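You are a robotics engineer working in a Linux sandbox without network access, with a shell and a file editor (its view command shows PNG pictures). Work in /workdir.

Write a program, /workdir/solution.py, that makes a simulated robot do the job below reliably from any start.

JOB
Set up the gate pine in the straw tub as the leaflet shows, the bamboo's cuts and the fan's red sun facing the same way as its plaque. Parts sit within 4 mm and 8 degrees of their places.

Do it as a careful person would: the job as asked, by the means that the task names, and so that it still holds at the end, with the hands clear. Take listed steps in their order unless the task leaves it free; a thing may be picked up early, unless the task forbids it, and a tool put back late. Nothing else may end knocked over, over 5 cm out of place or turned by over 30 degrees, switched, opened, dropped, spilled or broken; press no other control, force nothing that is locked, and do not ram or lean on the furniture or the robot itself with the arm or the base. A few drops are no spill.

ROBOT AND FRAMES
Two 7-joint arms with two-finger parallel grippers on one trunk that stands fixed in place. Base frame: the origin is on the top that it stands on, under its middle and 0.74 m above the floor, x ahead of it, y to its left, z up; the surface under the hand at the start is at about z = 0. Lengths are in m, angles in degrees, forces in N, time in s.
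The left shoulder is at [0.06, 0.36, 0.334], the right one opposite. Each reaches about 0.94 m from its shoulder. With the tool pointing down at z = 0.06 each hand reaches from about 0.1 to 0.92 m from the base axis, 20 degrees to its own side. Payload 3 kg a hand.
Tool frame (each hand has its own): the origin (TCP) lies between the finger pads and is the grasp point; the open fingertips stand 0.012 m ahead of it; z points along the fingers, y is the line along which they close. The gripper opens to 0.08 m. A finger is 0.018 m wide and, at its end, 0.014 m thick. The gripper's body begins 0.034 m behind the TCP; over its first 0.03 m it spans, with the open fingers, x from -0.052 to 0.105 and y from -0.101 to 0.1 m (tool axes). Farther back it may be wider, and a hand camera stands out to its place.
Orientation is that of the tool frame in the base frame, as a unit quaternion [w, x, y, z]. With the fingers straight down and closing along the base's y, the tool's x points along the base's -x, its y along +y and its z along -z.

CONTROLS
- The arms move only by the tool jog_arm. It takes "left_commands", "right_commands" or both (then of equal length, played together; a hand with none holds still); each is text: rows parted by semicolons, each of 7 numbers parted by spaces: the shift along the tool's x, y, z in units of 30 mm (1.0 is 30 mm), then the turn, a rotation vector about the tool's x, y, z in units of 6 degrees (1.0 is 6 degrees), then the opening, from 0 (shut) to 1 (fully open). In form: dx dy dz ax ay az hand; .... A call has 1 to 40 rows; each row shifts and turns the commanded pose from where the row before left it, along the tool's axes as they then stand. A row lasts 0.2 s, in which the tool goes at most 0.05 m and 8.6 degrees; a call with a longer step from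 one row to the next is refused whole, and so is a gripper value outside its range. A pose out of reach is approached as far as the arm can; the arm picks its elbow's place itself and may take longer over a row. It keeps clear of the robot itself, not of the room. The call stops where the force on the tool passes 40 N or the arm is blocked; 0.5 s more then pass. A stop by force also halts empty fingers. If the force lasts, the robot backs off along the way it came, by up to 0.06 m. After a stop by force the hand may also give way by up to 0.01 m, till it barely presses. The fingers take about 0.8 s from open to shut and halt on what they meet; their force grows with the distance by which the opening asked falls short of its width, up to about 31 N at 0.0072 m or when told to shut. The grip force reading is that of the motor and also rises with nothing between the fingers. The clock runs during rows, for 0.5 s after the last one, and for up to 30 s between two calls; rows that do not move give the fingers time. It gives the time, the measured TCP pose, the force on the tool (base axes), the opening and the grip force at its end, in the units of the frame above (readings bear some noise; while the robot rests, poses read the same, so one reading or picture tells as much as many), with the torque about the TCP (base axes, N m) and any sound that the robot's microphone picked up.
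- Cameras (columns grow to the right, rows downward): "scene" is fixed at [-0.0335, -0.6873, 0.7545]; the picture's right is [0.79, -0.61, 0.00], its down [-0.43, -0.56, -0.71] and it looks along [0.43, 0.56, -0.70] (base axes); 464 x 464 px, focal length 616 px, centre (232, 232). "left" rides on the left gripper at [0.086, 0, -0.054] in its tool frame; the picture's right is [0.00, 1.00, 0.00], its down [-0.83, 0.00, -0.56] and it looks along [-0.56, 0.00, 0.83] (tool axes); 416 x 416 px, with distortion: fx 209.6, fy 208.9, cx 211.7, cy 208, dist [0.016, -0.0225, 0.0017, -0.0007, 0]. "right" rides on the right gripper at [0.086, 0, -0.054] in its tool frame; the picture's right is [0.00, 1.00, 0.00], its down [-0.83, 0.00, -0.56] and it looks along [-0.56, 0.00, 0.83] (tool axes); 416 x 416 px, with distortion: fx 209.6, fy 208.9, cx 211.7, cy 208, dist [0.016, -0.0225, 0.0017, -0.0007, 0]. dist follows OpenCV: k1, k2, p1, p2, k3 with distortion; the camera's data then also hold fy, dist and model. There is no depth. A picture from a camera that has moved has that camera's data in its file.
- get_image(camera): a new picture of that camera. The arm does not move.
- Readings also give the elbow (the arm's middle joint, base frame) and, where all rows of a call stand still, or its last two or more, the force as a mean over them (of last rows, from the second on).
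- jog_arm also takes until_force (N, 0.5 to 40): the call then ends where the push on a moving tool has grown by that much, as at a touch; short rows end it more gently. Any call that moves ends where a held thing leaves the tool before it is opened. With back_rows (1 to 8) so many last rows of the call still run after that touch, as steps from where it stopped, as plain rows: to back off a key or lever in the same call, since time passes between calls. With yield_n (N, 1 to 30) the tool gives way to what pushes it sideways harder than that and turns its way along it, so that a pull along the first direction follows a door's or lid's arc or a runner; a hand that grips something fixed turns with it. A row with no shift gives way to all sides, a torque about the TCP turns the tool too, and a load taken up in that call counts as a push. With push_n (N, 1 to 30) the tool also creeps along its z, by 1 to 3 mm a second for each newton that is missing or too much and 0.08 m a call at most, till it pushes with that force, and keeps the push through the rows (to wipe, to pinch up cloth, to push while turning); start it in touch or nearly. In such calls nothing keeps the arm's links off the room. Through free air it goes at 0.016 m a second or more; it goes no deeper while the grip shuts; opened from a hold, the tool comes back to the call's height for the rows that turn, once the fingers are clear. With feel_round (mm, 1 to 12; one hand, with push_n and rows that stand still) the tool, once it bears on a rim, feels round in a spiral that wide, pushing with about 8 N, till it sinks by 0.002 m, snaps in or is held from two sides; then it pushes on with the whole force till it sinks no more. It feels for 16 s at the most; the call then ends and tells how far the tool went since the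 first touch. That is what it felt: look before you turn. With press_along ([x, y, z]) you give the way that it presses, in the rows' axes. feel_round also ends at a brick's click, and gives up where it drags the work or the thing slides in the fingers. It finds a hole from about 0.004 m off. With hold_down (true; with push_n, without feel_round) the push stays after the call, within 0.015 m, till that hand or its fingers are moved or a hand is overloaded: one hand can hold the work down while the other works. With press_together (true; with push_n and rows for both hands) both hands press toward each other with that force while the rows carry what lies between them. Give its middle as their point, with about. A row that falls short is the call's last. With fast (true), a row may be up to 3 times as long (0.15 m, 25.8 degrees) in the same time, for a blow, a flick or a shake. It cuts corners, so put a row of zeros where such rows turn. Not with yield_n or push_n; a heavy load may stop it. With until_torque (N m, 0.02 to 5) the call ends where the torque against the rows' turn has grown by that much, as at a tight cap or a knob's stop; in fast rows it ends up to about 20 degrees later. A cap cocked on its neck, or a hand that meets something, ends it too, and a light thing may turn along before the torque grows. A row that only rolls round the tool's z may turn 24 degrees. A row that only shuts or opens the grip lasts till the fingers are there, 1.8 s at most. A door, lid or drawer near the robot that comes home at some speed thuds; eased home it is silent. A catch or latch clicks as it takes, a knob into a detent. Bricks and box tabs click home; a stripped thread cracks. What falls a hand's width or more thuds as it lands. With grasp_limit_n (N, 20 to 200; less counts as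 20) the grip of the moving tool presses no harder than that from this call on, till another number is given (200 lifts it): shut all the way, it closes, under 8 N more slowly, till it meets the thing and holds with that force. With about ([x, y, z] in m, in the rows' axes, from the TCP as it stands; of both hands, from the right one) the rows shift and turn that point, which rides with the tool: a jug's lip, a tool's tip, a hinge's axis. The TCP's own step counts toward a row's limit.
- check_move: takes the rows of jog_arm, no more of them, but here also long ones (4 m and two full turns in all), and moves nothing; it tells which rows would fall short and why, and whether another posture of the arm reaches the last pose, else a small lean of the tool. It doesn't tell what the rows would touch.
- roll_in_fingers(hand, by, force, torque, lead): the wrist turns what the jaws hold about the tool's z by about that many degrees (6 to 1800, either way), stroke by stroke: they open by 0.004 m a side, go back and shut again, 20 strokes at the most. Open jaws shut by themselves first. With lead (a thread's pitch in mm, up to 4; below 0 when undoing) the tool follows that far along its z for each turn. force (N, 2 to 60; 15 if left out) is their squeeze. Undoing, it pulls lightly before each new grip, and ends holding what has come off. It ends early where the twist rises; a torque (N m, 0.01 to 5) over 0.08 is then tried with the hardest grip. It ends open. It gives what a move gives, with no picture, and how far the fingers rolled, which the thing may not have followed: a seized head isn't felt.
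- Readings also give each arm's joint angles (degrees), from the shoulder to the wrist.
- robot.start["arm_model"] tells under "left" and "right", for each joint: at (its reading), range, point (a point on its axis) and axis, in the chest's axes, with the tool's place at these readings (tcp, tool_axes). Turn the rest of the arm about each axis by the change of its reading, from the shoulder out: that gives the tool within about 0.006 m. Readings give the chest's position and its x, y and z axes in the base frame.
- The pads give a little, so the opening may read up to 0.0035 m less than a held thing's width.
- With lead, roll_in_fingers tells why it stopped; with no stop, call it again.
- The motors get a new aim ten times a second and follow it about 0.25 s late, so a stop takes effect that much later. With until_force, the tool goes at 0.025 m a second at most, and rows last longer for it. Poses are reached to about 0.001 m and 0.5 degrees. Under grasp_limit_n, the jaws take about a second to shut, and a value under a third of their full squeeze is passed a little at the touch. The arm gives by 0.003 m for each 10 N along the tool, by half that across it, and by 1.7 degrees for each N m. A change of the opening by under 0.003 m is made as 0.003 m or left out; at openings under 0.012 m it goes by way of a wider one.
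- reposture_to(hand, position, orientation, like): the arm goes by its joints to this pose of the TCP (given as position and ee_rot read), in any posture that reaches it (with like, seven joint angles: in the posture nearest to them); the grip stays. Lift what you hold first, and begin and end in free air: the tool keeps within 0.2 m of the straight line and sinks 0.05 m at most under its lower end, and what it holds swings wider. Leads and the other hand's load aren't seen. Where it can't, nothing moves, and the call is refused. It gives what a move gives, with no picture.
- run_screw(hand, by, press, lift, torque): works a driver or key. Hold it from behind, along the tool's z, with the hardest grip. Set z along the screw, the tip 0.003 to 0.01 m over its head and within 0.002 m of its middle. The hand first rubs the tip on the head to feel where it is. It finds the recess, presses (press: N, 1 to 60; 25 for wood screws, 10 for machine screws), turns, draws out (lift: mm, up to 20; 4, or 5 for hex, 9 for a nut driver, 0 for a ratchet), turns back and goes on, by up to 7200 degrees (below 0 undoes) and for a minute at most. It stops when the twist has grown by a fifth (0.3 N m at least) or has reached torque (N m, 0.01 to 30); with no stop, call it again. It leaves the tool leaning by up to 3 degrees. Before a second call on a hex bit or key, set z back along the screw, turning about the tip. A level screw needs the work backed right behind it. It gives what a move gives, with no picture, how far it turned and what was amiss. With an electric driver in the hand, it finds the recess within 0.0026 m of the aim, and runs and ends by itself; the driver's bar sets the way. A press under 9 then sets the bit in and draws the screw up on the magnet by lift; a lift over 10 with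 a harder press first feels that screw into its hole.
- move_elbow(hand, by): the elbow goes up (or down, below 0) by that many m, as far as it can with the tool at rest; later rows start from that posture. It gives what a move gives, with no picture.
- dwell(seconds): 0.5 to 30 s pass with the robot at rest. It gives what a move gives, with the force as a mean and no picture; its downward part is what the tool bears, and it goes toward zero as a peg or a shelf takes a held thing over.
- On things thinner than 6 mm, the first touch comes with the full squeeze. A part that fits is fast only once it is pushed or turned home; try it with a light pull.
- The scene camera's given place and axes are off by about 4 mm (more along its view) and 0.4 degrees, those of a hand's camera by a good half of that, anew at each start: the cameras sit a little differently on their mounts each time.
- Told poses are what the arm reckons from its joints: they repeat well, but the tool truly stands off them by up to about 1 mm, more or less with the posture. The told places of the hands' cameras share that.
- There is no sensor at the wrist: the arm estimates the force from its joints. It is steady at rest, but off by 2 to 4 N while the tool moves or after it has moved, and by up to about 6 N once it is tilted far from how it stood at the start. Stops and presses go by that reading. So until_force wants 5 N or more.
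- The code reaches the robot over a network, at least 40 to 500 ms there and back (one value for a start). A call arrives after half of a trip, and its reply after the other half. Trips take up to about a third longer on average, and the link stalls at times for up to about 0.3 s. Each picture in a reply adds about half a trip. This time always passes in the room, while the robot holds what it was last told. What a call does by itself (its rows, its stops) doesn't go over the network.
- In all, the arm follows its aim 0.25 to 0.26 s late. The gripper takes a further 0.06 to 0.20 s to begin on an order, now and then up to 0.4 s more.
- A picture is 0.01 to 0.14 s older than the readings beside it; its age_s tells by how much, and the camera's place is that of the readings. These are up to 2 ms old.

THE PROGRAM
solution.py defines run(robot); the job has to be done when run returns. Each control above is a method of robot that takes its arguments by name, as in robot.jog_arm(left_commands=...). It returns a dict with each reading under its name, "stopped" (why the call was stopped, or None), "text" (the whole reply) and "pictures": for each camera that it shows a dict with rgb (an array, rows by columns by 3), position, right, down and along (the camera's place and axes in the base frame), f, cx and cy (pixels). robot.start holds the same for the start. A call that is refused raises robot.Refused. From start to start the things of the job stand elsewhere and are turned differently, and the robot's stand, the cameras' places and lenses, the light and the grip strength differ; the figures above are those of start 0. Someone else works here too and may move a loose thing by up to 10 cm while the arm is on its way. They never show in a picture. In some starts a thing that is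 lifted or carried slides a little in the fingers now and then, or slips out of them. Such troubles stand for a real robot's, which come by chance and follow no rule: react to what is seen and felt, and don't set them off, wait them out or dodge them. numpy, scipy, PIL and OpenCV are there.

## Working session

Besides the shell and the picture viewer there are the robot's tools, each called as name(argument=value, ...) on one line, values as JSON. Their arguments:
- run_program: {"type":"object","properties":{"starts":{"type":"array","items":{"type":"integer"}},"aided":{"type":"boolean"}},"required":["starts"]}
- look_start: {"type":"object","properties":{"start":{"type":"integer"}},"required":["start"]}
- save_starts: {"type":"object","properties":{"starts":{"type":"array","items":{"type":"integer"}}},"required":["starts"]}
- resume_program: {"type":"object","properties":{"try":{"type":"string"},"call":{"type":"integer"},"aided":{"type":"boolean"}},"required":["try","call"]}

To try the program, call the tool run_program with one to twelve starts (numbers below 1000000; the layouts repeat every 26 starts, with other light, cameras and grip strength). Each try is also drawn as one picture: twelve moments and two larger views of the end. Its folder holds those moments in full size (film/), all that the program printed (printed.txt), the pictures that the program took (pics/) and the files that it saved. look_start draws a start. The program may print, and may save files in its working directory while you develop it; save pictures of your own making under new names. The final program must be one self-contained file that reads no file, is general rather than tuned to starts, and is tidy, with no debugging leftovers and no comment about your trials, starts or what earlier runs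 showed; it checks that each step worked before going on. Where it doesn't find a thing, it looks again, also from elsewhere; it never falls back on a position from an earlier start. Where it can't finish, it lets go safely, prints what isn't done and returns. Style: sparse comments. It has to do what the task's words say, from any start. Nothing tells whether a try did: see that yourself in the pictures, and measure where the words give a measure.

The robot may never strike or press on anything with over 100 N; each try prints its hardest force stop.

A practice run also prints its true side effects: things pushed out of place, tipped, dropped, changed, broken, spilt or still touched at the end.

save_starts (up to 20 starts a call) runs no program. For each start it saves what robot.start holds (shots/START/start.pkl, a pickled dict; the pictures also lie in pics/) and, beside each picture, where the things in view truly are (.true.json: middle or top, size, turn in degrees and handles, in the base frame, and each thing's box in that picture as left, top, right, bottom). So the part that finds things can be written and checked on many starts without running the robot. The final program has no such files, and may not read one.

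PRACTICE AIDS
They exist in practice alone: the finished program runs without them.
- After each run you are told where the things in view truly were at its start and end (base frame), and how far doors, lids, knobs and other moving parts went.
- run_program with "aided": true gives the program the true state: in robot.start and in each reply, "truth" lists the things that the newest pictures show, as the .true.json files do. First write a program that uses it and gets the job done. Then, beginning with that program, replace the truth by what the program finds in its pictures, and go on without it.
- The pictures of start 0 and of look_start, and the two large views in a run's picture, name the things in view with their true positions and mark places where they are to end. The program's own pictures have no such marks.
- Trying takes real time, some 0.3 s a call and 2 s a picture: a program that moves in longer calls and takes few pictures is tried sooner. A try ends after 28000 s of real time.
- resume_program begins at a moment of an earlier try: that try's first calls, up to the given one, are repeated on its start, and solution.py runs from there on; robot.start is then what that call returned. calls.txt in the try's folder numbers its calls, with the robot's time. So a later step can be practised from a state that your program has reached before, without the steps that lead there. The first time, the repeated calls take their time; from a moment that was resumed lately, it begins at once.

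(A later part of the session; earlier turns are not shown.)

```bash
cd /workdir; cat src/a_geom.py src/b_arm.py
```

```text
"""Sets up the gate pine: poles, rope ring, pine sprigs, then fan, cabbage and berries."""
import itertools
from collections import namedtuple

import cv2
import numpy as np
from scipy.optimize import least_squares
from scipy.spatial.transform import Rotation

RNG = np.random.default_rng(1)
DEG = np.pi / 180
X, Y, Z = np.eye(3)


class Trouble(Exception):
    """A step did not work out."""


class Blocked(Trouble):
    """An arm has no way to where it should go."""


# ---------------------------------------------------------------- geometry

def unit(v):
    return v / (np.linalg.norm(v, axis=-1, keepdims=True) + 1e-12)


def length(v):
    return np.linalg.norm(v, axis=-1)


def rot(axis, angle):
    angle = np.asarray(angle, float)
    i, j = (axis + 1) % 3, (axis + 2) % 3
    R = np.zeros(angle.shape + (3, 3))
    R[..., axis, axis] = 1
    R[..., i, i] = R[..., j, j] = np.cos(angle)
    R[..., j, i] = np.sin(angle)
    R[..., i, j] = -R[..., j, i]
    return R


def pose(p=(0, 0, 0), R=np.eye(3)):
    p = np.asarray(p, float)
    T = np.zeros(np.broadcast_shapes(p.shape[:-1], R.shape[:-2]) + (4, 4))
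    T[..., :3, :3], T[..., :3, 3], T[..., 3, 3] = R, p, 1
    return T


def spin(angle):
    return pose(R=rot(2, angle))


def place(T):
    return T[..., :3, 3]


def axes(T):
    return T[..., :3, :3]


def flip(R):
    return np.swapaxes(R, -1, -2)


def inverse(T):
    return pose(-(flip(axes(T)) @ place(T)[..., None])[..., 0], flip(axes(T)))


def apply(T, points):
    return points @ flip(axes(T)) + place(T)[..., None, :]


def shifted(T, by):
    return pose(place(T) + by, axes(T))


def back(tools, by):
    return tools @ pose(-np.asarray(by)[..., None] * Z)


def to_matrix(vector):
    return Rotation.from_rotvec(vector.reshape(-1, 3)).as_matrix().reshape(vector.shape + (3,))


def to_vector(R):
    return Rotation.from_matrix(R.reshape(-1, 3, 3)).as_rotvec().reshape(R.shape[:-1])


def angle_between(a, b):
    return np.arccos(np.clip((unit(a) * unit(b)).sum(-1), -1, 1))


def heading(T):
    return np.arctan2(T[..., 1, 0], T[..., 0, 0])


def wrap(angle):
    return (angle + np.pi) % (2 * np.pi) - np.pi


def between(A, B, step, turn):
    """Poses from just after A to B."""
    d, w = place(B) - place(A), to_vector(axes(B) @ axes(A).T)
    n = int(max(length(d) / step, length(w) / turn)) + 1
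    t = np.arange(1, n + 1)[:, None] / n
    return pose(place(A) + t * d, to_matrix(t * w) @ axes(A))


def circle(radius, z=0.0, n=36):
    a = np.arange(n) * 2 * np.pi / n
    return np.c_[radius * np.cos(a), radius * np.sin(a), np.full(n, z)]


def product(*ranges):
    return np.array(list(itertools.product(*ranges)), float)


# The form is box, rod (along its z), pill (a rod with rounded ends) or bamboo (a rod with its top cut aslant).
Solid = namedtuple("Solid", "pose half form")
CUT_HEIGHT = 0.048


def box(xs, ys, zs, frame=np.eye(4)):
    span = np.array([xs, ys, zs], float)
    return Solid(frame @ pose(span.mean(1)), np.ptp(span, axis=1) / 2, "box")


def rod(a, b, radius):
    a, b = np.array(a, float), np.array(b, float)
    z = unit(b - a)
    x = unit(np.cross(np.eye(3)[np.argmin(abs(z))], z))
    return Solid(pose((a + b) / 2, np.c_[x, np.cross(z, x), z]), np.array([radius, radius, length(b - a) / 2]), "rod")


def column(radius, low, high, form="rod"):
    return Solid(pose((low + high) / 2 * Z), np.array([radius, radius, (high - low) / 2]), form)


def moved(T, solids):
    return [s._replace(pose=T @ s.pose) for s in solids]


def balls_of(solids):
    """Rows of centre and radius that fill the solids."""
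    out = []
    for s in solids:
        if s.form == "box":
            r = s.half.min() * (0.15 if s.half.min() < 0.008 else 0.35)
            counts = np.ceil(2 * (s.half - r) / max(2.6 * r, 0.011)).astype(int) + 1
            grid = product(*[np.linspace(-1, 1, n) for n in counts])
            centres = grid[abs(grid).max(1) > 0.999] * (s.half - r)
        else:
            r = s.half[0]
            reach = max(s.half[2] - (0.7 if s.form == "rod" else 1) * r, 0)
            centres = np.linspace(-reach, reach, int(np.ceil(2 * reach / max(0.8 * r, 0.012))) + 1)[:, None] * Z
        out.append(np.c_[apply(s.pose, centres), np.full(len(centres), r)])
    return np.vstack(out)


def solid_distance(s, p):
    """Signed distance of points, given as three rows in the solid's frame."""
    half, corner = s.half[:, None], s.half.min() * (s.form == "pill")
    q = abs(p) - half if s.form == "box" else np.array([np.hypot(p[0], p[1]), abs(p[2])]) - half[1:] + corner
    d = np.sqrt((np.maximum(q, 0) ** 2).sum(0)) + np.minimum(q.max(0), 0) - corner
    if s.form == "bamboo":
        d = np.maximum(d, unit(np.array([0, -CUT_HEIGHT, 2 * s.half[0]])) @ (p - half))
    return d


def distance(points, solids, far):
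    """Signed distance of each point to the nearest solid, cut off at far."""
    flat = np.ascontiguousarray(points.reshape(-1, 3).T, np.float32)
    out = np.full(flat.shape[1], far, np.float32)
    low, high = flat.min(1, initial=np.inf), flat.max(1, initial=-np.inf)
    for s in solids:
        centre, reach = place(s.pose), abs(axes(s.pose)) @ s.half + far
        a, b = (centre - reach).astype(np.float32), (centre + reach).astype(np.float32)
        if (a > high).any() or (b < low).any():
            continue
        near = np.flatnonzero((flat[2] < b[2]) & (flat[2] > a[2]) & (flat[1] < b[1])
                              & (flat[1] > a[1]) & (flat[0] < b[0]) & (flat[0] > a[0]))
        out[near] = np.minimum(out[near], solid_distance(s, axes(s.pose).T @ (flat[:, near] - centre[:, None])))
    return out.reshape(points.shape[:-1])


def gap(T, balls, solids):
    """Least room, up to 0.05, between balls that ride on the poses T and the solids."""
    out = 0.05
    for some in (balls[balls[:, 3] <= 0.013], balls[balls[:, 3] > 0.013]):
        if len(some):
            room = distance(apply(T, some[:, :3]), solids, some[:, 3].max() + 0.05) - some[:, 3]
            out = np.minimum(out, room.min(-1))
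    return out


# ---------------------------------------------------------------- the arms

JOINT_OFFSETS = np.array([[0, 0, 0], [0, 0, 0], [0, 0, 0], [0.0825, 0, 0.316],
                          [-0.0825, 0, 0.384], [0, 0, 0], [-0.088, 0, 0]])
WRIST_TO_TCP = 0.207
JOINT_WEIGHTS = np.array([1.0, 1.0, 0.8, 0.8, 0.5, 0.5, 0.3])
REST = np.array([0, -55, 0, 125, 0, 100, 0]) * DEG
OPEN = 0.08
PALM = [box((-0.024, 0.024), (-0.102, 0.102), (-0.1, -0.033)),
        box((-0.053, -0.02), (-0.018, 0.018), (-0.087, -0.04)),
        rod((0.093, 0, -0.092), (0.093, 0, -0.046), 0.021),
        rod((0.02, 0, -0.098), (0.085, 0, -0.072), 0.012)]
WRIST = [column(0.047, -0.285, -0.09), rod((0, -0.09, -0.125), (0, 0.09, -0.125), 0.032)]
FINGER = [box((-0.009, 0.009), (0, 0.014), (-0.008, 0.012)), rod((0, 0.0115, -0.008), (0, 0.018, -0.04), 0.0115)]
FINGER_BALLS, BODY_BALLS = balls_of(FINGER), balls_of(PALM + WRIST)


def finger_frames(width):
    return [spin(turn) @ pose(np.minimum(width, OPEN)[..., None] / 2 * Y) for turn in (0, np.pi)]


def hand_solids(width):
    return [s for T in finger_frames(width) for s in moved(T, FINGER)] + PALM + WRIST


def hand_balls(width):
    return balls_of(hand_solids(width))


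def hand_gap(tools, widths, solids):
    rooms = [gap(tools @ T, FINGER_BALLS, solids) for T in finger_frames(widths)]
    return np.min(rooms + [gap(tools, BODY_BALLS, solids)], axis=0)


class Arm:
    """Kinematics, shape and last known state of one arm."""

    def __init__(self, name, start):
        model = start["arm_model"][name]
        self.name = name
        self.side = side = 1 if name == "right" else -1
        self.shoulder = np.array(start["chest position"]) + model["point"][0]
        self.limits = np.array(model["range"]).T * DEG
        self.links = {
            0: [rod((0, -0.11, 0), (0, 0.11, 0), 0.068)],
            2: [rod((0, 0, 0.03), (0, 0, 0.28), 0.066), rod((0, 0, 0.2), (0.0825, 0, 0.316), 0.064)],
            3: [rod((0, -0.115, 0), (0, 0.115, 0), 0.062), rod((0, 0, 0), (-0.0825, 0, 0.11), 0.064),
                rod((-0.0825, 0, 0.02), (-0.0825, 0, 0.13), 0.06)],
            4: [rod((0, 0, -0.3), (0, 0, -0.17), 0.06), rod((0, side * 0.04, -0.2), (0, side * 0.08, 0), 0.045),
                rod((0, -side * 0.05, 0), (0, side * 0.13, 0), 0.056)],
            5: [rod((0, 0, 0), (-0.1, 0, 0), 0.052)]}
        self.link_balls = {k: balls_of(solids) for k, solids in self.links.items()}
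        foot = pose(self.shoulder * [1, 1, 0])
        self.base = moved(foot, [column(0.072, 0, 0.16), column(0.068, 0.16, 0.34),
                                 box((-0.155, 0.025), (-0.095, 0.095), (0, 0.03)),
                                 box((-0.15, 0), (-0.07, 0.07), (0, 0.12))])
        self.held = None
        self.grip, self.span = np.eye(4), 0.0
        self.reserved = []
        self.opening = 1.0
        self.eye, self.gain = np.eye(4), np.ones(3)
        self.read(start)

    def read(self, reply):
        w, x, y, z = reply[self.name + "_ee_rot"]
        self.tool = pose(reply[self.name + "_position"], Rotation.from_quat([x, y, z, w]).as_matrix())
        self.q = np.array(reply[self.name + "_joint angles"]) * DEG
        self.width = reply[self.name + "_gripper_width"]
        self.force = np.array(reply[self.name + "_force"])

    def frames(self, q):
        """The seven link frames and the tool's."""
        T, out = pose(self.shoulder), []
        for k, offset in enumerate(JOINT_OFFSETS):
            T = T @ pose(offset, rot(1, q[..., k]) if k % 2 else rot(2, self.side * q[..., k]))
            out.append(T)
        return out + [T @ pose(WRIST_TO_TCP * Z)]

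    def solids(self, q=None, width=None):
        F = self.frames(self.q if q is None else q)
        hand = hand_solids(self.width if width is None else width)
        return moved(F[7], hand) + [s for k, link in self.links.items() for s in moved(F[k], link)]

    def slack(self, q):
        """How far the joints are from their ends and the elbow from being stretched."""
        ends = np.minimum(q - self.limits[0], self.limits[1] - q).min(-1)
        return np.minimum(ends, q[..., 3] - 35 * DEG)

    def postures(self, tools, step=9 * DEG):
        """Postures that reach the tool poses, and for each the index of its pose."""
        last = np.arange(self.limits[0, 6] + 10 * DEG, self.limits[1, 6] - 8 * DEG, step)
        index = np.repeat(np.arange(len(tools)), len(last))
        q7 = np.tile(last, len(tools))
        R6 = axes(tools)[index] @ rot(2, -self.side * q7)
        d = place(tools)[index] - WRIST_TO_TCP * R6[..., 2] - R6 @ JOINT_OFFSETS[6] - self.shoulder
        upper, fore = JOINT_OFFSETS[3], JOINT_OFFSETS[4]
        with np.errstate(invalid="ignore"):
            cosine = (length(d) ** 2 - upper @ upper - fore @ fore) / (2 * length(upper) * length(fore))
            q4 = np.arccos(cosine) + angle_between(upper, fore)
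            d4, d6 = rot(1, -q4) @ upper + fore, np.einsum("nij,ni->nj", R6, d)
            swing = np.arccos(d4[:, 2] / np.hypot(d6[:, 0], d6[:, 2]))
        out = []
        for wrist, shoulder in product((1, -1), (1, -1)):
            q6 = wrap(wrist * swing - np.arctan2(d6[:, 0], d6[:, 2]))
            d5 = np.einsum("nij,nj->ni", rot(1, q6), d6)
            q5 = wrap(np.arctan2(0, d4[:, 0]) - np.arctan2(d5[:, 1], d5[:, 0]))
            R3 = R6 @ rot(1, -q6) @ rot(2, -q5) @ rot(1, -q4)
            q1 = np.arctan2(shoulder * R3[:, 1, 2], shoulder * R3[:, 0, 2])
            q2 = shoulder * np.arccos(np.clip(R3[:, 2, 2], -1, 1))
            q3 = np.arctan2(shoulder * R3[:, 2, 1], -shoulder * R3[:, 2, 0])
            out.append(np.c_[self.side * q1, q2, self.side * q3, q4, self.side * q5, q6, q7])
        q, index = np.vstack(out), np.tile(index, 4)
        good = (self.slack(q) > 5 * DEG) & (abs(q[:, 0]) < 120 * DEG) & (abs(q[:, 2]) < 125 * DEG)
        return q[good], index[good]

    def jacobian(self, q):
        F = self.frames(q)
        turn = np.stack([T[..., :3, 1] if k % 2 else self.side * T[..., :3, 2] for k, T in enumerate(F[:7])], -2)
        lever = place(F[7])[..., None, :] - np.stack([place(T) for T in F[:7]], -2)
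        return F[7], flip(np.concatenate([np.cross(turn, lever), turn], -1))

    def follow(self, q, tools, each=False):
        """The postures through which the arm jogs along the tool poses, and whether it keeps up."""
        out, good = [], []
        for goal in tools:
            for _ in range(2):
                T, J = self.jacobian(q)
                error = np.concatenate([place(goal) - place(T), to_vector(axes(goal) @ flip(axes(T)))], -1)
                q = q + (flip(J) @ np.linalg.solve(J @ flip(J) + 1e-5 * np.eye(6), error[..., None]))[..., 0]
            good.append((length(error) < 0.006) & (self.slack(q) > 3 * DEG))
            out.append(q)
        return np.array(out), np.array(good) if each else np.all(good, axis=0)

    def ease(self, q):
        """From 0 to 1: how freely the tool can move on from these postures."""
        J = self.jacobian(q)[1]
        least = np.sqrt(np.maximum(np.linalg.eigvalsh(J @ flip(J))[..., 0], 0))
        return np.clip(np.minimum(least / 0.1, self.slack(q) / (20 * DEG)), 0, 1)

    def link_room(self, q, solids):
        F = self.frames(q)
        rooms = [gap(F[k], self.link_balls[k], solids) for k in (2, 3, 4, 5)]
        return np.min(rooms, axis=0)

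    def own_room(self, q, balls):
        """Room between what rides on the tool and the arm's own links."""
        F = self.frames(q)
        rooms = [gap(F[7], balls, self.base)] + [gap(F[k], self.link_balls[k], self.base) for k in (4, 5)]
        rooms += [gap(inverse(F[k]) @ F[7], balls, self.links[k]) for k in (0, 2, 3)]
        rooms += [gap(inverse(F[0]) @ F[k], self.link_balls[k], self.links[0]) for k in (4, 5)]
        front = balls[balls[:, 2] > -0.1]
        rooms.append(gap(inverse(F[4]) @ F[7], front, self.links[4]) + 0.01)
        return np.min(rooms, axis=0)

    def room(self, q, balls, solids):
        """Least room of the whole arm; the links have to keep a little more than the hand."""
        links = self.link_room(q, solids) - 0.008
        return np.minimum.reduce([gap(self.frames(q)[7], balls, solids), links, self.own_room(q, balls)])


def joint_distance(a, b):
    return length((a - b) * JOINT_WEIGHTS)


def joint_path(arm, start, goal, balls, solids, margin=0.03):
    """Corners of a clear path in joint space, or None."""
    ends = np.array([start, goal])
    tight = arm.room(ends, balls, solids) - 0.002

    def free_share(a, b):
        t = np.linspace(0, 1, int(joint_distance(a, b) / 0.03) + 2)
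        q = a + t[:, None] * (b - a)
        need = np.minimum(margin, (tight + 0.04 * joint_distance(q[:, None], ends)).min(1))
        blocked = np.flatnonzero(arm.room(q, balls, solids) < need)
        return t[max(blocked[0] - 2, 0)] if len(blocked) else 1.0

    def grow(tree, target):
        nodes, parents = tree
        near = int(np.argmin(joint_distance(np.array(nodes), target)))
        share = free_share(nodes[near], target)
        if share > 0:
            nodes.append(nodes[near] + share * (target - nodes[near]))
            parents.append(near)
        return share

    def branch(tree):
        out, k = [], len(tree[0]) - 1
        while k >= 0:
            out.append(tree[0][k])
            k = tree[1][k]
        return out

    if free_share(start, goal) == 1:
        return [goal]
    trees = ([start], [-1]), ([goal], [-1])
    for n in range(600):
        one, other = trees[n % 2], trees[1 - n % 2]
        mix = RNG.dirichlet([1, 1, 1]) @ np.array([start, goal, REST])
        target = mix + RNG.normal(size=7) * min(0.15 + n * 0.01, 1.0)
        target = np.clip(target, arm.limits[0] + 0.15, arm.limits[1] - 0.15)
        if grow(one, target) > 0 and grow(other, one[0][-1]) == 1:
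            path = branch(trees[0])[::-1] + branch(trees[1])[1:]
            out, k = [], 0
            while k < len(path) - 1:
                k = next((j for j in range(len(path) - 1, k + 1, -1) if free_share(path[k], path[j]) == 1), k + 1)
                out.append(path[k])
            return out
    return None
```

```bash
cd /workdir; cat src/c_things.py
```

```text
# ---------------------------------------------------------------- the things

TUB_TOP = 0.075
POLE_RADIUS, STEM_RADIUS = 0.014, 0.005
RING_RADIUS, ROPE_RADIUS = 0.045, 0.006
BIG_HOLE, SMALL_HOLE = 0.0148, 0.0058
HOLE_DEPTH = 0.045
POLES = {"tall pole": 0.235, "medium pole": 0.2, "short pole": 0.165}
# Stem length, whole length, radius of the head.
SPRIGS = {"pine": (0.083, 0.155, 0.019), "berry": (0.075, 0.122, 0.018), "cabbage": (0.065, 0.096, 0.022)}
FAN_STEM, FAN_LENGTH, BLADE = 0.082, 0.125, 0.005
# In the tub's frame, with the plaque towards -y.
HOLES = {"tall pole": np.array([0, 0.022, TUB_TOP]),
         "medium pole": np.array([-0.017, -0.011, TUB_TOP]),
         "short pole": np.array([0.017, -0.011, TUB_TOP])}
HOLES.update({name: rot(2, a * DEG) @ [0.07, 0, TUB_TOP] for name, a in
              (("left pine", 160), ("right pine", 20), ("fan", -35), ("cabbage", -90), ("berry", -145))})
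HOLES["ring"] = np.array([0, 0, TUB_TOP + ROPE_RADIUS])
POLE_STAND_HOLES = np.array([[0.055, 0, 0.008], [0, 0, 0.008], [-0.055, 0, 0.008]])
SPRIG_STAND_HOLES = np.array([[0.07, 0.04, 0.006], [0, 0.04, 0.006], [-0.07, 0.04, 0.006],
                              [0.035, -0.04, 0.006], [-0.035, -0.04, 0.006]])
LEAFLET_FACE = pose((0, -0.0965, 0), rot(0, 60 * DEG))

TABLE = box((-0.1, 1), (-1, 1), (-0.2, 0))
WALLS = [box((0, 0.7), (-2, 0.7), (0, 2)), box((-2, 0), (0, 0.7), (0, 2))]
POST = [column(0.052, 0, 0.08), box((-0.125, 0.076), (-0.034, 0.034), (0.065, 0.125)),
        rod((-0.012, 0, 0.11), (-0.19, 0, 1.0), 0.022), box((-0.25, -0.03), (-0.07, 0.07), (0.9, 1.15))]
UNSEEN = box((0.12, 0.8), (-0.65, 0.7), (0, 0.27))


def solids_of(kind):
    if kind in POLES:
        return [column(POLE_RADIUS, 0, POLES[kind], "bamboo")]
    if kind in SPRIGS:
        stem, whole, radius = SPRIGS[kind]
        return [column(STEM_RADIUS, 0, stem + 0.002), column(radius, stem - 0.001, whole, "pill")]
    if kind == "ring":
        rope = circle(RING_RADIUS + 0.0005, n=16)
        return [rod(a, b, ROPE_RADIUS + 0.0005) for a, b in zip(rope, np.roll(rope, 1, 0))]
    return {"fan": [column(STEM_RADIUS, 0, FAN_STEM + 0.005),
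                    box((-0.016, 0.016), (-0.002, 0.002), (FAN_STEM + 0.005, FAN_LENGTH)),
                    box((-0.03, 0.03), (-0.002, 0.002), (FAN_STEM + 0.018, FAN_LENGTH - 0.003))],
            "tub": [column(0.088, 0, TUB_TOP)],
            "pole stand": [box((-0.095, 0.095), (-0.045, 0.045), (0, 0.04))],
            "sprig stand": [box((-0.1, 0.1), (-0.065, 0.065), (0, 0.042))],
            "leaflet": [box((-0.213, 0.213), (0, 0.31), (-0.12, 0.004), LEAFLET_FACE)],
            "corner": WALLS,
            "pot": [column(0.082, 0, 0.143)],
            "twine": [column(0.039, 0, 0.073)]}[kind]


class Thing:
    """Something on the table; its pose is None until it is found."""

    def __init__(self, kind, where=None):
        self.kind, self.pose = kind, where
        self.shape = solids_of(kind)
        self.marks = marks_of(kind)
        self.colour, self.token = token_of(kind)
        self.loose = kind in POLES or kind in SPRIGS or kind in ("ring", "fan")
        self.hole, self.done, self.lost = None, False, False
        self.round = kind in SPRIGS or kind == "ring"
        self.freedom = np.array([1, 1, 1, 1, 1, not self.round] if self.loose else [1, 1, 0, 0, 0, 1], float)
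        self.stem = SPRIGS[kind][0] if kind in SPRIGS else FAN_STEM if kind == "fan" else np.inf
        self.depth = 0 if kind == "ring" else HOLE_DEPTH
        self.most_drop = 0.03 if kind == "ring" else 0.02

    def solids(self):
        return [] if self.pose is None else moved(self.pose, self.shape)
```

```bash
cd /workdir; cat src/d_vision.py
```

```text
# ---------------------------------------------------------------- how the things look

# Ranges of hue, saturation and brightness, and how well plain black passes for the colour.
COLOURS = {"red": ((-6, 9), (0.5, 2), (0, 300), 0.3),
           "clay": ((9, 18), (0.48, 0.75), (15, 200), 0),
           "bark": ((16, 27), (0.3, 0.65), (0, 160), 0.5),
           "wood": ((24, 33), (0.24, 0.58), (20, 300), 0),
           "straw": ((34, 46), (0.4, 0.8), (25, 300), 0),
           "cream": ((35, 62), (0.09, 0.37), (85, 300), 0),
           "bamboo": ((58, 98), (0.28, 0.7), (0, 300), 0.3),
           "leaf": ((98, 128), (0.26, 0.7), (0, 300), 0.4),
           "purple": ((-80, -22), (0.26, 0.8), (0, 300), 0.5),
           "paper": ((-180, 180), (-1, 0.09), (165, 300), 0),
           "grey": ((-180, 180), (-1, 0.13), (25, 300), 0)}

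# Bits of outline. Each lies off its centre by the radii, square to its tangent and to the line of sight,
# and counts only where that direction has a share of more than "least" along "face".
Marks = namedtuple("Marks", "colour centre tangent radii face least width sharp")


def marks(colour, centre, tangent, radii=0.0, face=0.0, least=-1.0, width=0.012, sharp=1.0):
    n = len(centre)
    vectors = [np.broadcast_to(v, (n, 3)) for v in (centre, unit(tangent), np.add(radii, 1e-6), face)]
    return Marks(np.full(n, colour), *vectors, *(np.broadcast_to(v, n) for v in (least, width, sharp)))


def joined(*groups):
    return Marks(*map(np.concatenate, zip(*groups)))


def both_ways(some):
    return joined(some, some._replace(tangent=-some.tangent))


def along(points):
    return np.roll(points, -1, 0) - np.roll(points, 1, 0)


def tube(colour, radius, low, high, step, **more):
    centres = np.linspace(low, high, int((high - low) / step) + 1)[:, None] * Z
    return both_ways(marks(colour, centres, Z, radius, width=radius, **more))


def blob(colour, height, radius, half, sharp=0.25):
    k = np.arange(30)
    ways = rot(2, 2.4 * k) @ rot(1, np.arccos(1 - (k + 0.5) / 15)) @ Z
    return marks(colour, 0 * ways + height * Z, ways, [radius, radius, half], sharp=sharp)


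def rim(colour, points, up, tangents=None, **more):
    """The border of a flat face, which lies to the left of the points."""
    tangents = along(points) if tangents is None else tangents
    return marks(colour, points, tangents, face=unit(np.cross(tangents, up)), least=0.22, **more)


def ridge(colour, points, one, other, **more):
    """The edge between two faces with these normals, while the one shows and the other is hidden."""
    face = unit(one + other)
    return marks(colour, points, np.cross(one, other), face=face, least=(face * one).sum(-1), **more)


def polygon(corners, step):
    """Points on the sides, and the sides' directions."""
    corners = np.array(corners, float)
    points, tangents = [], []
    for a, b in zip(corners, np.roll(corners, -1, 0)):
        n = int(length(b - a) / step) + 1
        points += list(a + (np.arange(n)[:, None] + 0.5) / n * (b - a))
        tangents += [unit(b - a)] * n
    return np.array(points), np.array(tangents)


def rectangle(x0, x1, y0, y1, step):
    return polygon([(x0, y0, 0), (x1, y0, 0), (x1, y1, 0), (x0, y1, 0)], step)


def stem_marks(colour, top):
    return joined(tube(colour, STEM_RADIUS, 0.007, top - 0.003, 0.005),
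                  both_ways(ridge(colour, circle(0.003, n=8), circle(1, n=8), -Z, width=0.004)))


def pole_marks(whole):
    outward, slope = circle(1, n=28), CUT_HEIGHT / POLE_RADIUS / 2
    cut = POLE_RADIUS * outward + (whole - CUT_HEIGHT / 2 + slope * POLE_RADIUS * outward[:, 1:2]) * Z
    up = unit(np.array([0, -slope, 1]))
    sides = tube("bamboo", POLE_RADIUS, 0.008, whole - 0.012, 0.009, face=Y)
    return joined(sides._replace(least=1 - 2 * (whole - sides.centre[:, 2]) / CUT_HEIGHT),
                  both_ways(ridge("bamboo", circle(POLE_RADIUS - 0.0015, n=16), circle(1, n=16), -Z)),
                  rim("cream", cut, up, width=0.002), ridge("bamboo", cut, outward, up, width=0.005))


def fan_marks():
    arc = rot(1, np.linspace(43, -43, 5) * DEG) @ (0.044 * Z) + 0.081 * Z
    points, tangents = polygon([(0.004, 0, 0.085), *arc, (-0.004, 0, 0.085)], 0.007)
    outward = np.cross(tangents, -Y)
    sun = circle(0.0095, n=24) @ rot(0, 90 * DEG).T + [0, -BLADE / 2, 0.11]
    faces = rim("red", sun, -Y, width=0.005), rim("straw", sun * [-0.6, -1, 1], Y, width=0.003, sharp=0.0)
    edges = [ridge("straw", (points + side * BLADE / 2)[:-2], outward[:-2], side, width=0.003) for side in (Y, -Y)]
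    return joined(stem_marks("red", FAN_STEM), *faces, both_ways(joined(*edges)))


def tub_marks():
    holes = [hole + circle(BIG_HOLE, n=16) if name in POLES else hole + circle(SMALL_HOLE, n=12)
             for name, hole in HOLES.items() if name != "ring"]
    return joined(rim("cream", circle(0.089, TUB_TOP, 30), Z, sharp=0.1),
                  *(rim("cream", hole[::-1], Z, width=0.005) for hole in holes))


def block_marks(solid):
    x, y, z = solid.half
    points, tangents = rectangle(-x, x, -y, y, 0.025)
    outward = np.cross(tangents, Z)
    return joined(both_ways(ridge("wood", points + 2 * z * Z, outward, Z)), ridge("wood", points, outward, -Z, sharp=0.5))


def marks_of(kind):
    if kind in POLES:
        return pole_marks(POLES[kind])
    if kind in SPRIGS:
        stem, whole, radius = SPRIGS[kind]
        whole -= 0.007 * (kind == "pine")
        head = blob(token_of(kind)[0], (stem + whole) / 2, radius - 0.0005, (whole - stem) / 2)
        return joined(stem_marks("bamboo" if kind == "cabbage" else "bark", stem), head)
    if kind == "ring":
        rope = circle(RING_RADIUS, n=32)
        return both_ways(marks("straw", rope, along(rope), ROPE_RADIUS, width=0.004))
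    if kind == "leaflet":
        points, tangents = rectangle(-0.21, 0.21, 0, 0.297, 0.025)
        R = axes(LEAFLET_FACE)
        return rim("paper", apply(LEAFLET_FACE, points), R[:, 2], tangents @ R.T, width=0.007)
    if kind == "corner":
        points, tangents = rectangle(-0.7, 0, -1.2, 0, 0.03)
        keep = (points[:, :2] == 0).any(1)
        return rim("grey", points[keep], Z, tangents[keep], width=0.03)
    if kind == "pot":
        return joined(rim("clay", circle(0.08, 0.14, 24), Z), ridge("clay", circle(0.052, 0, 16), circle(1, n=16), -Z))
    if kind == "twine":
        return joined(*(blob("leaf", z, 0.036, 0.022) for z in (0.022, 0.052)))
    return fan_marks() if kind == "fan" else tub_marks() if kind == "tub" else block_marks(solids_of(kind)[0])


def token_of(kind):
    """A point of the thing that shows a telling colour from all sides."""
    if kind in POLES:
        return "bamboo", POLES[kind] / 2 * Z
    if kind in SPRIGS:
        return {"pine": "leaf", "berry": "red", "cabbage": "leaf purple"}[kind], sum(SPRIGS[kind][:2]) / 2 * Z
    colour, point = {"ring": ("straw", RING_RADIUS * X), "fan": ("straw", 0.105 * Z), "tub": ("cream", TUB_TOP * Z),
                     "leaflet": ("paper", (0, -0.04, 0.1)), "corner": ("grey", (-0.05, -0.05, 0)),
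                     "pot": ("clay", 0.07 * Z), "twine": ("leaf", 0.036 * Z)}.get(kind, ("wood", 0.04 * Z))
    return colour, np.array(point)


# ---------------------------------------------------------------- pictures

def band(value, span, soft):
    return np.clip(np.minimum(value - span[0], span[1] - value) / soft + 1, 0, 1)


def sample(image, u, v):
    u, v = (np.ascontiguousarray(c, np.float32).reshape(len(c), -1) for c in (u, v))
    return cv2.remap(image, u, v, cv2.INTER_LINEAR, borderMode=cv2.BORDER_REPLICATE)


def grey_gain(rgb):
    """Gains for the three colours that make the table grey."""
    smooth = cv2.blur(rgb[:len(rgb) * 2 // 3].astype(np.float32), (5, 5)).reshape(-1, 3) + 4
    smooth = smooth[(smooth[:, 1] > 50) & (smooth[:, 1] < 200)]
    casts, cast = np.log(smooth / smooth[:, 1:2]), np.zeros(3)
    for reach in (0.35, 0.2, 0.1, 0.06, 0.04):
        apart = length(casts - cast)
        cast = casts[apart <= max(reach, apart.min())].mean(0)
    return np.exp(-cast)


class Shot:
    """A picture from a hand's camera, and what of the robot was in the way."""

    def __init__(self, picture, arm, robot_solids, things):
        self.arm, self.things, self.drift = arm, things, np.eye(4)
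        self.told = pose(picture["position"], np.c_[picture["right"], picture["down"], picture["along"]])
        self.f = picture["f"]
        self.lens = np.array([[self.f, 0, picture["cx"]], [0, picture.get("fy", self.f), picture["cy"]], [0, 0, 1]])
        self.size = picture["rgb"].shape[1::-1]
        maps = cv2.initUndistortRectifyMap(self.lens, np.array(picture.get("dist", [0.0] * 5)), None, self.lens,
                                           self.size, cv2.CV_32FC1)
        rgb = cv2.remap(picture["rgb"].astype(np.float32), *maps, cv2.INTER_CUBIC, borderMode=cv2.BORDER_REPLICATE)
        rgb = np.clip(rgb, 0, 255)
        self.rgb = cv2.GaussianBlur((rgb * arm.gain ** (1 - (rgb / 255) ** 4)).astype(np.float32), (0, 0), 0.6)
        u, v = np.meshgrid(*(np.arange(0.5, n, 2) for n in self.size))
        self.rays = unit(np.stack([u, v, np.ones_like(u)], -1) @ np.linalg.inv(self.lens).T).astype(np.float32)
        self.shades, self.depths = {}, {}
        apart = [s for s in robot_solids if distance(self.eye, [s], 0.02) > 0.005]
        self.robot_depth = self.depth = self.depth_of(apart)
        self.robot_depth[[0, -1]] = self.robot_depth[:, [0, -1]] = 0

    @property
    def camera(self):
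        return self.told @ self.arm.eye @ self.drift

    @property
    def eye(self):
        return place(self.camera)

    def shade(self, colours):
        """For each pixel, how well it passes for one of the colours."""
        if colours not in self.shades:
            r, g, b = cv2.split(self.rgb)
            across, up, bright = r - (g + b) / 2, 0.866 * (g - b), self.rgb.max(-1)
            hue, chroma = np.arctan2(up, across) / DEG, np.hypot(across, up)
            fits = []
            for hues, saturations, brightness, black in map(COLOURS.get, colours.split()):
                fits += [band(hue, hues, 4 + 90 / (chroma + 2)) * band(chroma / (bright + 10), saturations, 0.07)
                         * band(bright, brightness, 25), black * band(bright, (-1, 9), 9)]
            self.shades[colours] = np.max(fits, axis=0).astype(np.float32)
        return self.shades[colours]

    def depth_of(self, solids):
        """At half the resolution, the distance to the first of the solids."""
        rays = self.rays.reshape(-1, 3)
        out = np.full(len(rays), 9, np.float32)
        for s in solids:
            local = (inverse(s.pose) @ self.camera).astype(np.float32)
            eye, far, reach = place(local), length(place(local)), length(s.half) + 0.003
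            live = np.flatnonzero(rays @ (-eye @ axes(local)) > (np.sqrt(far ** 2 - reach ** 2) if far > reach else -9))
            ways, t = axes(local) @ rays[live].T, np.full(len(live), max(far - reach, 0.005), np.float32)
            last = np.full(len(live), 9.0)
            for _ in range(30):
                d = solid_distance(s, eye[:, None] + ways * t)
                hit = d < 0.001
                out[live[hit]] = np.minimum(out[live[hit]], (t + d)[hit])
                on = ~hit & (d < last)
                live, ways, t, last = live[on], ways[:, on], (t + d)[on], d[on]
                if not len(live):
                    break
        return out.reshape(self.rays.shape[:2])

    def look_for(self, thing, alone=False):
        """Notes what hides the thing. Alone, it is also taken as hidden wherever a thing of its colour stands."""
        self.depth = self.robot_depth
        for other in self.things:
            if other is thing or other.pose is None or other.lost or other.kind == "corner":
                continue
            if other not in self.depths or abs(self.depths[other][0] - other.pose).max() > 0.002:
                self.depths[other] = other.pose, self.depth_of(other.solids())
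            depth = self.depths[other][1]
            alike = alone and thing.colour.startswith(other.colour)
            self.depth = np.minimum(self.depth, np.where(depth < 9, 0, depth) if alike else depth)

    def pixels(self, seen):
        """Column and row of points in the camera's frame."""
        z = np.maximum(seen[..., 2], 1e-3)
        return self.lens[0, 0] * seen[..., 0] / z + self.lens[0, 2], self.lens[1, 1] * seen[..., 1] / z + self.lens[1, 2]

    def shows(self, seen):
        u, v = (np.clip(c / 2, 0, n - 1).astype(int) for c, n in zip(self.pixels(seen), self.depth.shape[::-1]))
        return (length(seen) < self.depth[v, u] + 0.002) & (seen[..., 2] > 0.02)

    def shades_at(self, colours, seen):
        """Shades at points that are given along the second axis for these colours."""
        u, v = self.pixels(seen)
        out = np.zeros(u.shape, np.float32)
        for name in np.unique(colours):
            some = colours == name
            out[:, some] = sample(self.shade(name), u[:, some], v[:, some])
        return out

    def outline(self, some, poses):
        """In the camera's frame: the marks' points and outward directions, and which of them can be seen."""
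        T = (inverse(self.camera) @ poses).astype(np.float32)
        centre, tangent, radii, face = (v.astype(np.float32) for v in some[1:5])
        outward = unit(np.cross(centre - place(inverse(T)).astype(np.float32)[..., None, :], tangent))
        points = apply(T, centre + radii * unit(radii * outward))
        valid = ((outward * face).sum(-1) > some.least) & self.shows(points)
        return points, outward @ flip(axes(T)), valid


# ---------------------------------------------------------------- fitting

def agreement(some, poses, shots, blur):
    """For each pose, the sum of how well the marks lie on a border of their colour, and how many were in sight."""
    total, count = 0.0, 0.0
    spread = 0.3 + 0.7 * (np.arange(len(some.least)) * 0.618 % 1)
    for shot in shots:
        points, outward, valid = shot.outline(some, poses)
        step = np.maximum(blur * spread, 1.6 * points[..., 2] / shot.f).astype(np.float32)
        inside = shot.shades_at(some.colour, points - np.minimum(step, some.width)[..., None] * outward)
        outside = shot.shades_at(some.colour, points + step[..., None] * outward)
        total = total + (valid * inside * (1 - 0.7 * outside)).sum(-1)
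        count = count + valid.sum(-1)
    return total, count


def nudged(poses, pivots, change):
    """The poses shifted, and turned about the pivots, in their own axes."""
    return poses @ pose(pivots + change[..., :3], to_matrix(change[..., 3:])) @ pose(-pivots)


def scores(thing, poses, shots, blur):
    total, count = agreement(thing.marks, poses, shots, blur)
    return total - 0.3 * count


def anneal(thing, shots, poses, spread, bonus=lambda poses: 0.0):
    """Breeds from the poses that agree best, in ever finer steps from the spread down; the best pose and its score."""
    size = max(length(np.ptp(thing.marks.centre, axis=0)), 0.05)
    turns = np.array([1.5, 1.5, 6 if thing.kind in POLES or thing.kind == "fan" else 2.5]) / size
    for shot in shots:
        shot.look_for(thing, alone=True)
    for k, step in enumerate(np.geomspace(spread, 0.0012, 13)):
        score = scores(thing, poses, shots, 0.002 + step) + bonus(poses)
        order = np.argsort(-score)[:20]
        best = poses[order[0]], score[order[0]]
        change = RNG.normal(size=(220, 6)) * np.r_[1, 1, 1, turns] * step * thing.freedom
        change *= (RNG.random((220, 6)) < 0.5) * np.exp(RNG.normal(-0.3, 0.7, (220, 1)))
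        poses = np.vstack([poses[order], nudged(poses[RNG.choice(order, 220)], RNG.choice(thing.marks.centre, 220), change)])
        if k % 3 == 2:
            swings = nudged(best[0], thing.token, RNG.normal(size=(400, 6)) * [0.001, 0.001, 0.001, 0.4, 0.4, 0])
            poses = np.vstack([poses, swings if thing.round else best[0] @ spin(np.arange(4, 360, 4) * DEG)])
    return best


def find_edges(thing, shot, reach):
    """The likeliest edge within so many pixels of each mark: the marks' centres and radii, the normals of the planes
    through the camera and the edges, and weights."""
    shot.look_for(thing)
    points, outward, valid = shot.outline(thing.marks, thing.pose)
    some, points, outward = Marks(*(v[valid] for v in thing.marks)), points[valid], outward[valid]
    if not valid.any():
        return points, np.zeros(0), points, np.zeros(0)
    offsets = np.arange(-reach - 2, reach + 2.1, 0.5)
    pixel = length(points) / shot.f
    line = points + offsets[:, None, None] * pixel[:, None] * outward
    tone, shade = sample(shot.rgb, *shot.pixels(line)), shot.shades_at(some.colour, line)
    slope = length(tone[4:] - tone[:-4])
    before, here, after = slope[1:-3], slope[2:-2], slope[3:-1]
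    merit = (here >= before) * (here >= after) * here / (here + 14 + 0.15 * tone[4:-4].mean(-1))
    merit *= (0.1 + np.maximum(shade[:-8], shade[1:-7])) * (1 - 0.6 * shade[8:])
    best = (merit * np.exp(-(offsets[4:-4, None] / reach) ** 2 / 2)).argmax(0), np.arange(len(points))
    bend = np.maximum(2 * here[best] - before[best] - after[best], 1e-6)
    offset = offsets[4:-4][best[0]] + np.clip((after[best] - before[best]) / bend / 4, -0.25, 0.25)
    sight = unit(points + (offset * pixel)[:, None] * outward)
    planes = unit(outward - (outward * sight).sum(-1, keepdims=True) * sight)
    radii = ((points - apply(inverse(shot.camera) @ thing.pose, some.centre)) * outward).sum(-1)
    return some.centre, radii, planes, some.sharp * merit[best]


def adjust(things, shots, reaches=(5, 3, 2), arms=()):
    """Puts the things' outlines on their edges. Each shot may have drifted a little, and the cameras of the given arms
    may sit differently on their hands. Gives the covariance of each thing's pose, in its own axes."""
    priors = [np.repeat([0.005, 0.08], 3) * thing.freedom + 1e-7 for thing in things]
    priors += [np.repeat([0.0005, 0.0015], 3)] * len(shots) + [np.repeat([0.003, 0.005], 3)] * len(arms)
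    block = {key: slice(6 * k, 6 * k + 6) for k, key in enumerate([*things, *shots, *arms])}
    prior = np.concatenate(priors)
    for reach in reaches:
        rows, offs, weights = [], [], []
        for thing, shot in itertools.product(things, shots):
            centres, radii, planes, weight = find_edges(thing, shot, reach)
            T = inverse(shot.camera) @ thing.pose
            seen, turned = apply(T, centres), planes @ axes(T)
            row = np.zeros((len(seen), len(prior)))
            row[:, block[thing]] = np.c_[turned, np.cross(centres, turned)]
            for key in {shot, shot.arm} & set(block):
                row[:, block[key]] = -np.c_[planes, np.cross(seen, planes)]
            scale = shot.f / length(seen)
            rows.append(scale[:, None] * row)
            offs.append(scale * ((seen * planes).sum(-1) + radii))
            weights.append(weight)
        J, offs, weights = map(np.concatenate, (rows, offs, weights))
        past = np.zeros(len(prior))
        for key, T in [(shot, shot.drift) for shot in shots] + [(arm, arm.eye) for arm in arms]:
            past[block[key]] = np.r_[place(T), to_vector(axes(T))]
        x = np.zeros(len(prior))
        for _ in range(8):
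            w = 3 * weights / (1 + ((offs + J @ x) / (0.6 * reach)) ** 2) ** 2
            doubt = np.linalg.inv(J.T @ (w[:, None] * J) + np.diag(prior ** -2.0))
            x = -doubt @ (J.T @ (w * offs) + past / prior ** 2)
        for keys, name in ((things, "pose"), (shots, "drift"), (arms, "eye")):
            for key in keys:
                setattr(key, name, nudged(getattr(key, name), 0 * Z, x[block[key]]))
    return [doubt[block[thing], block[thing]] for thing in things]


def quality(thing, shots):
    """From 0 to 1: how well the thing shows where it is taken to be."""
    for shot in shots:
        shot.look_for(thing)
    total, count = agreement(thing.marks, thing.pose[None], shots, 0.004)
    return total[0] / (count[0] + 6)


def token_places(thing, shots, count):
    """The places over the table from which the thing's telling colour shows best."""
    heights = np.arange(0.006, 0.14, 0.012) if thing.loose else [thing.token[2]]
    grid = np.stack(np.meshgrid(np.arange(-0.14, 0.86, 0.007), np.arange(-0.85, 0.92, 0.007), heights), -1)
    grid = grid.reshape(len(grid), -1, 3).astype(np.float32)
    votes = 0.0
    for shot in shots:
        shot.look_for(thing, alone=True)
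        seen = apply(inverse(shot.camera).astype(np.float32), grid)
        shade = cv2.GaussianBlur(shot.shade(thing.colour), (0, 0), 1.2 if thing.loose else 7)
        votes = votes + shot.shows(seen) * (sample(shade, *shot.pixels(seen)) - 0.35)
    votes, grid = votes.ravel(), grid.reshape(-1, 3)
    votes, grid = votes[votes > 0.15], grid[votes > 0.15]
    out = []
    while len(votes) and len(out) < count:
        out.append(grid[votes.argmax()])
        far = length(grid - out[-1]) > (0.05 if thing.loose else 0.1)
        votes, grid = votes[far], grid[far]
    return out


def seek(thing, shots, solids):
    """The best pose and score of the thing anywhere on the table, turned any way and clear of the solids."""
    balls = balls_of(thing.shape)[::2]

    def resting(poses):
        if not thing.loose:
            return np.zeros(len(poses))
        low = (apply(poses, balls[:, :3])[..., 2] - balls[:, 3]).min(-1)
        sunk = -np.minimum(low, gap(poses, balls, solids))
        return -2000 * np.maximum(sunk - 0.004, 0) - 300 * np.maximum(low - 0.08, 0) - 100 * np.maximum(low - 0.004, 0)

    best, n = (None, 0.0), 4000
    for point in token_places(thing, shots, 5 if thing.loose else 3):
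        R = rot(2, RNG.uniform(-np.pi, np.pi, n))
        scatter = RNG.normal(size=(n, 3)) * [1, 1, 0] * (0.1 if thing.kind == "leaflet" else 0.04)
        if thing.loose:
            level = (thing.kind != "ring") * np.pi / 2 + RNG.normal(0, 0.1, n)
            R = R @ rot(0, np.where(RNG.random(n) < 0.3, level, np.arccos(RNG.uniform(-1, 1, n)))) @ rot(2, RNG.uniform(0, 7, n))
            scatter = RNG.normal(size=(n, 3)) * ([0.02, 0.02, 0.004] if thing.kind in POLES else 0.004)
        seeds = pose(point + scatter, R) @ pose(-thing.token)
        seeds = seeds[np.argsort(-resting(seeds).clip(max=-2), kind="stable")[:1200]]
        best = max(best, anneal(thing, shots, seeds, 0.006 if thing.loose else 0.015, resting), key=lambda b: b[1])
    return best


def departure(thing, poses, start):
    """How far the thing's outline gets from where it is at the start pose."""
    if thing.kind == "ring":
        return length(place(poses) - place(start)) + RING_RADIUS * length(poses[..., :3, 2] - start[:3, 2])
    points = thing.marks.centre[::7] * ([0, 0, 1] if thing.round else 1)
    return length(apply(poses, points) - apply(start, points)).max(-1)


def refit(thing, shots, seeds=np.zeros((0, 4, 4))):
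    """Looks for the thing near where it is taken to be, and near the seeds."""
    start = thing.pose
    change = RNG.normal(size=(300, 6)) * np.repeat([0.003, 0.04], 3) * thing.freedom
    seeds = np.vstack([start[None], nudged(start, thing.token, change), seeds])
    thing.pose = anneal(thing, shots, seeds, 0.004,
                        lambda poses: -1.5 * np.log(1 + (departure(thing, poses, start) / 0.004) ** 2))[0]


def slips(part, tool, n=1500):
    """Poses that a held part may have taken between the fingers."""
    change = RNG.normal(size=(n, 6)) * [0.009, 0.002, 0.009, 0.3, 0.45, 0.3] * (RNG.random((n, 6)) < 0.45)
    poses = nudged(tool, 0 * Z, change) @ inverse(tool) @ part.pose
    return poses @ pose(RNG.normal(0, 0.012, (n, 1)) * (RNG.random((n, 1)) < 0.3) * Z)
```

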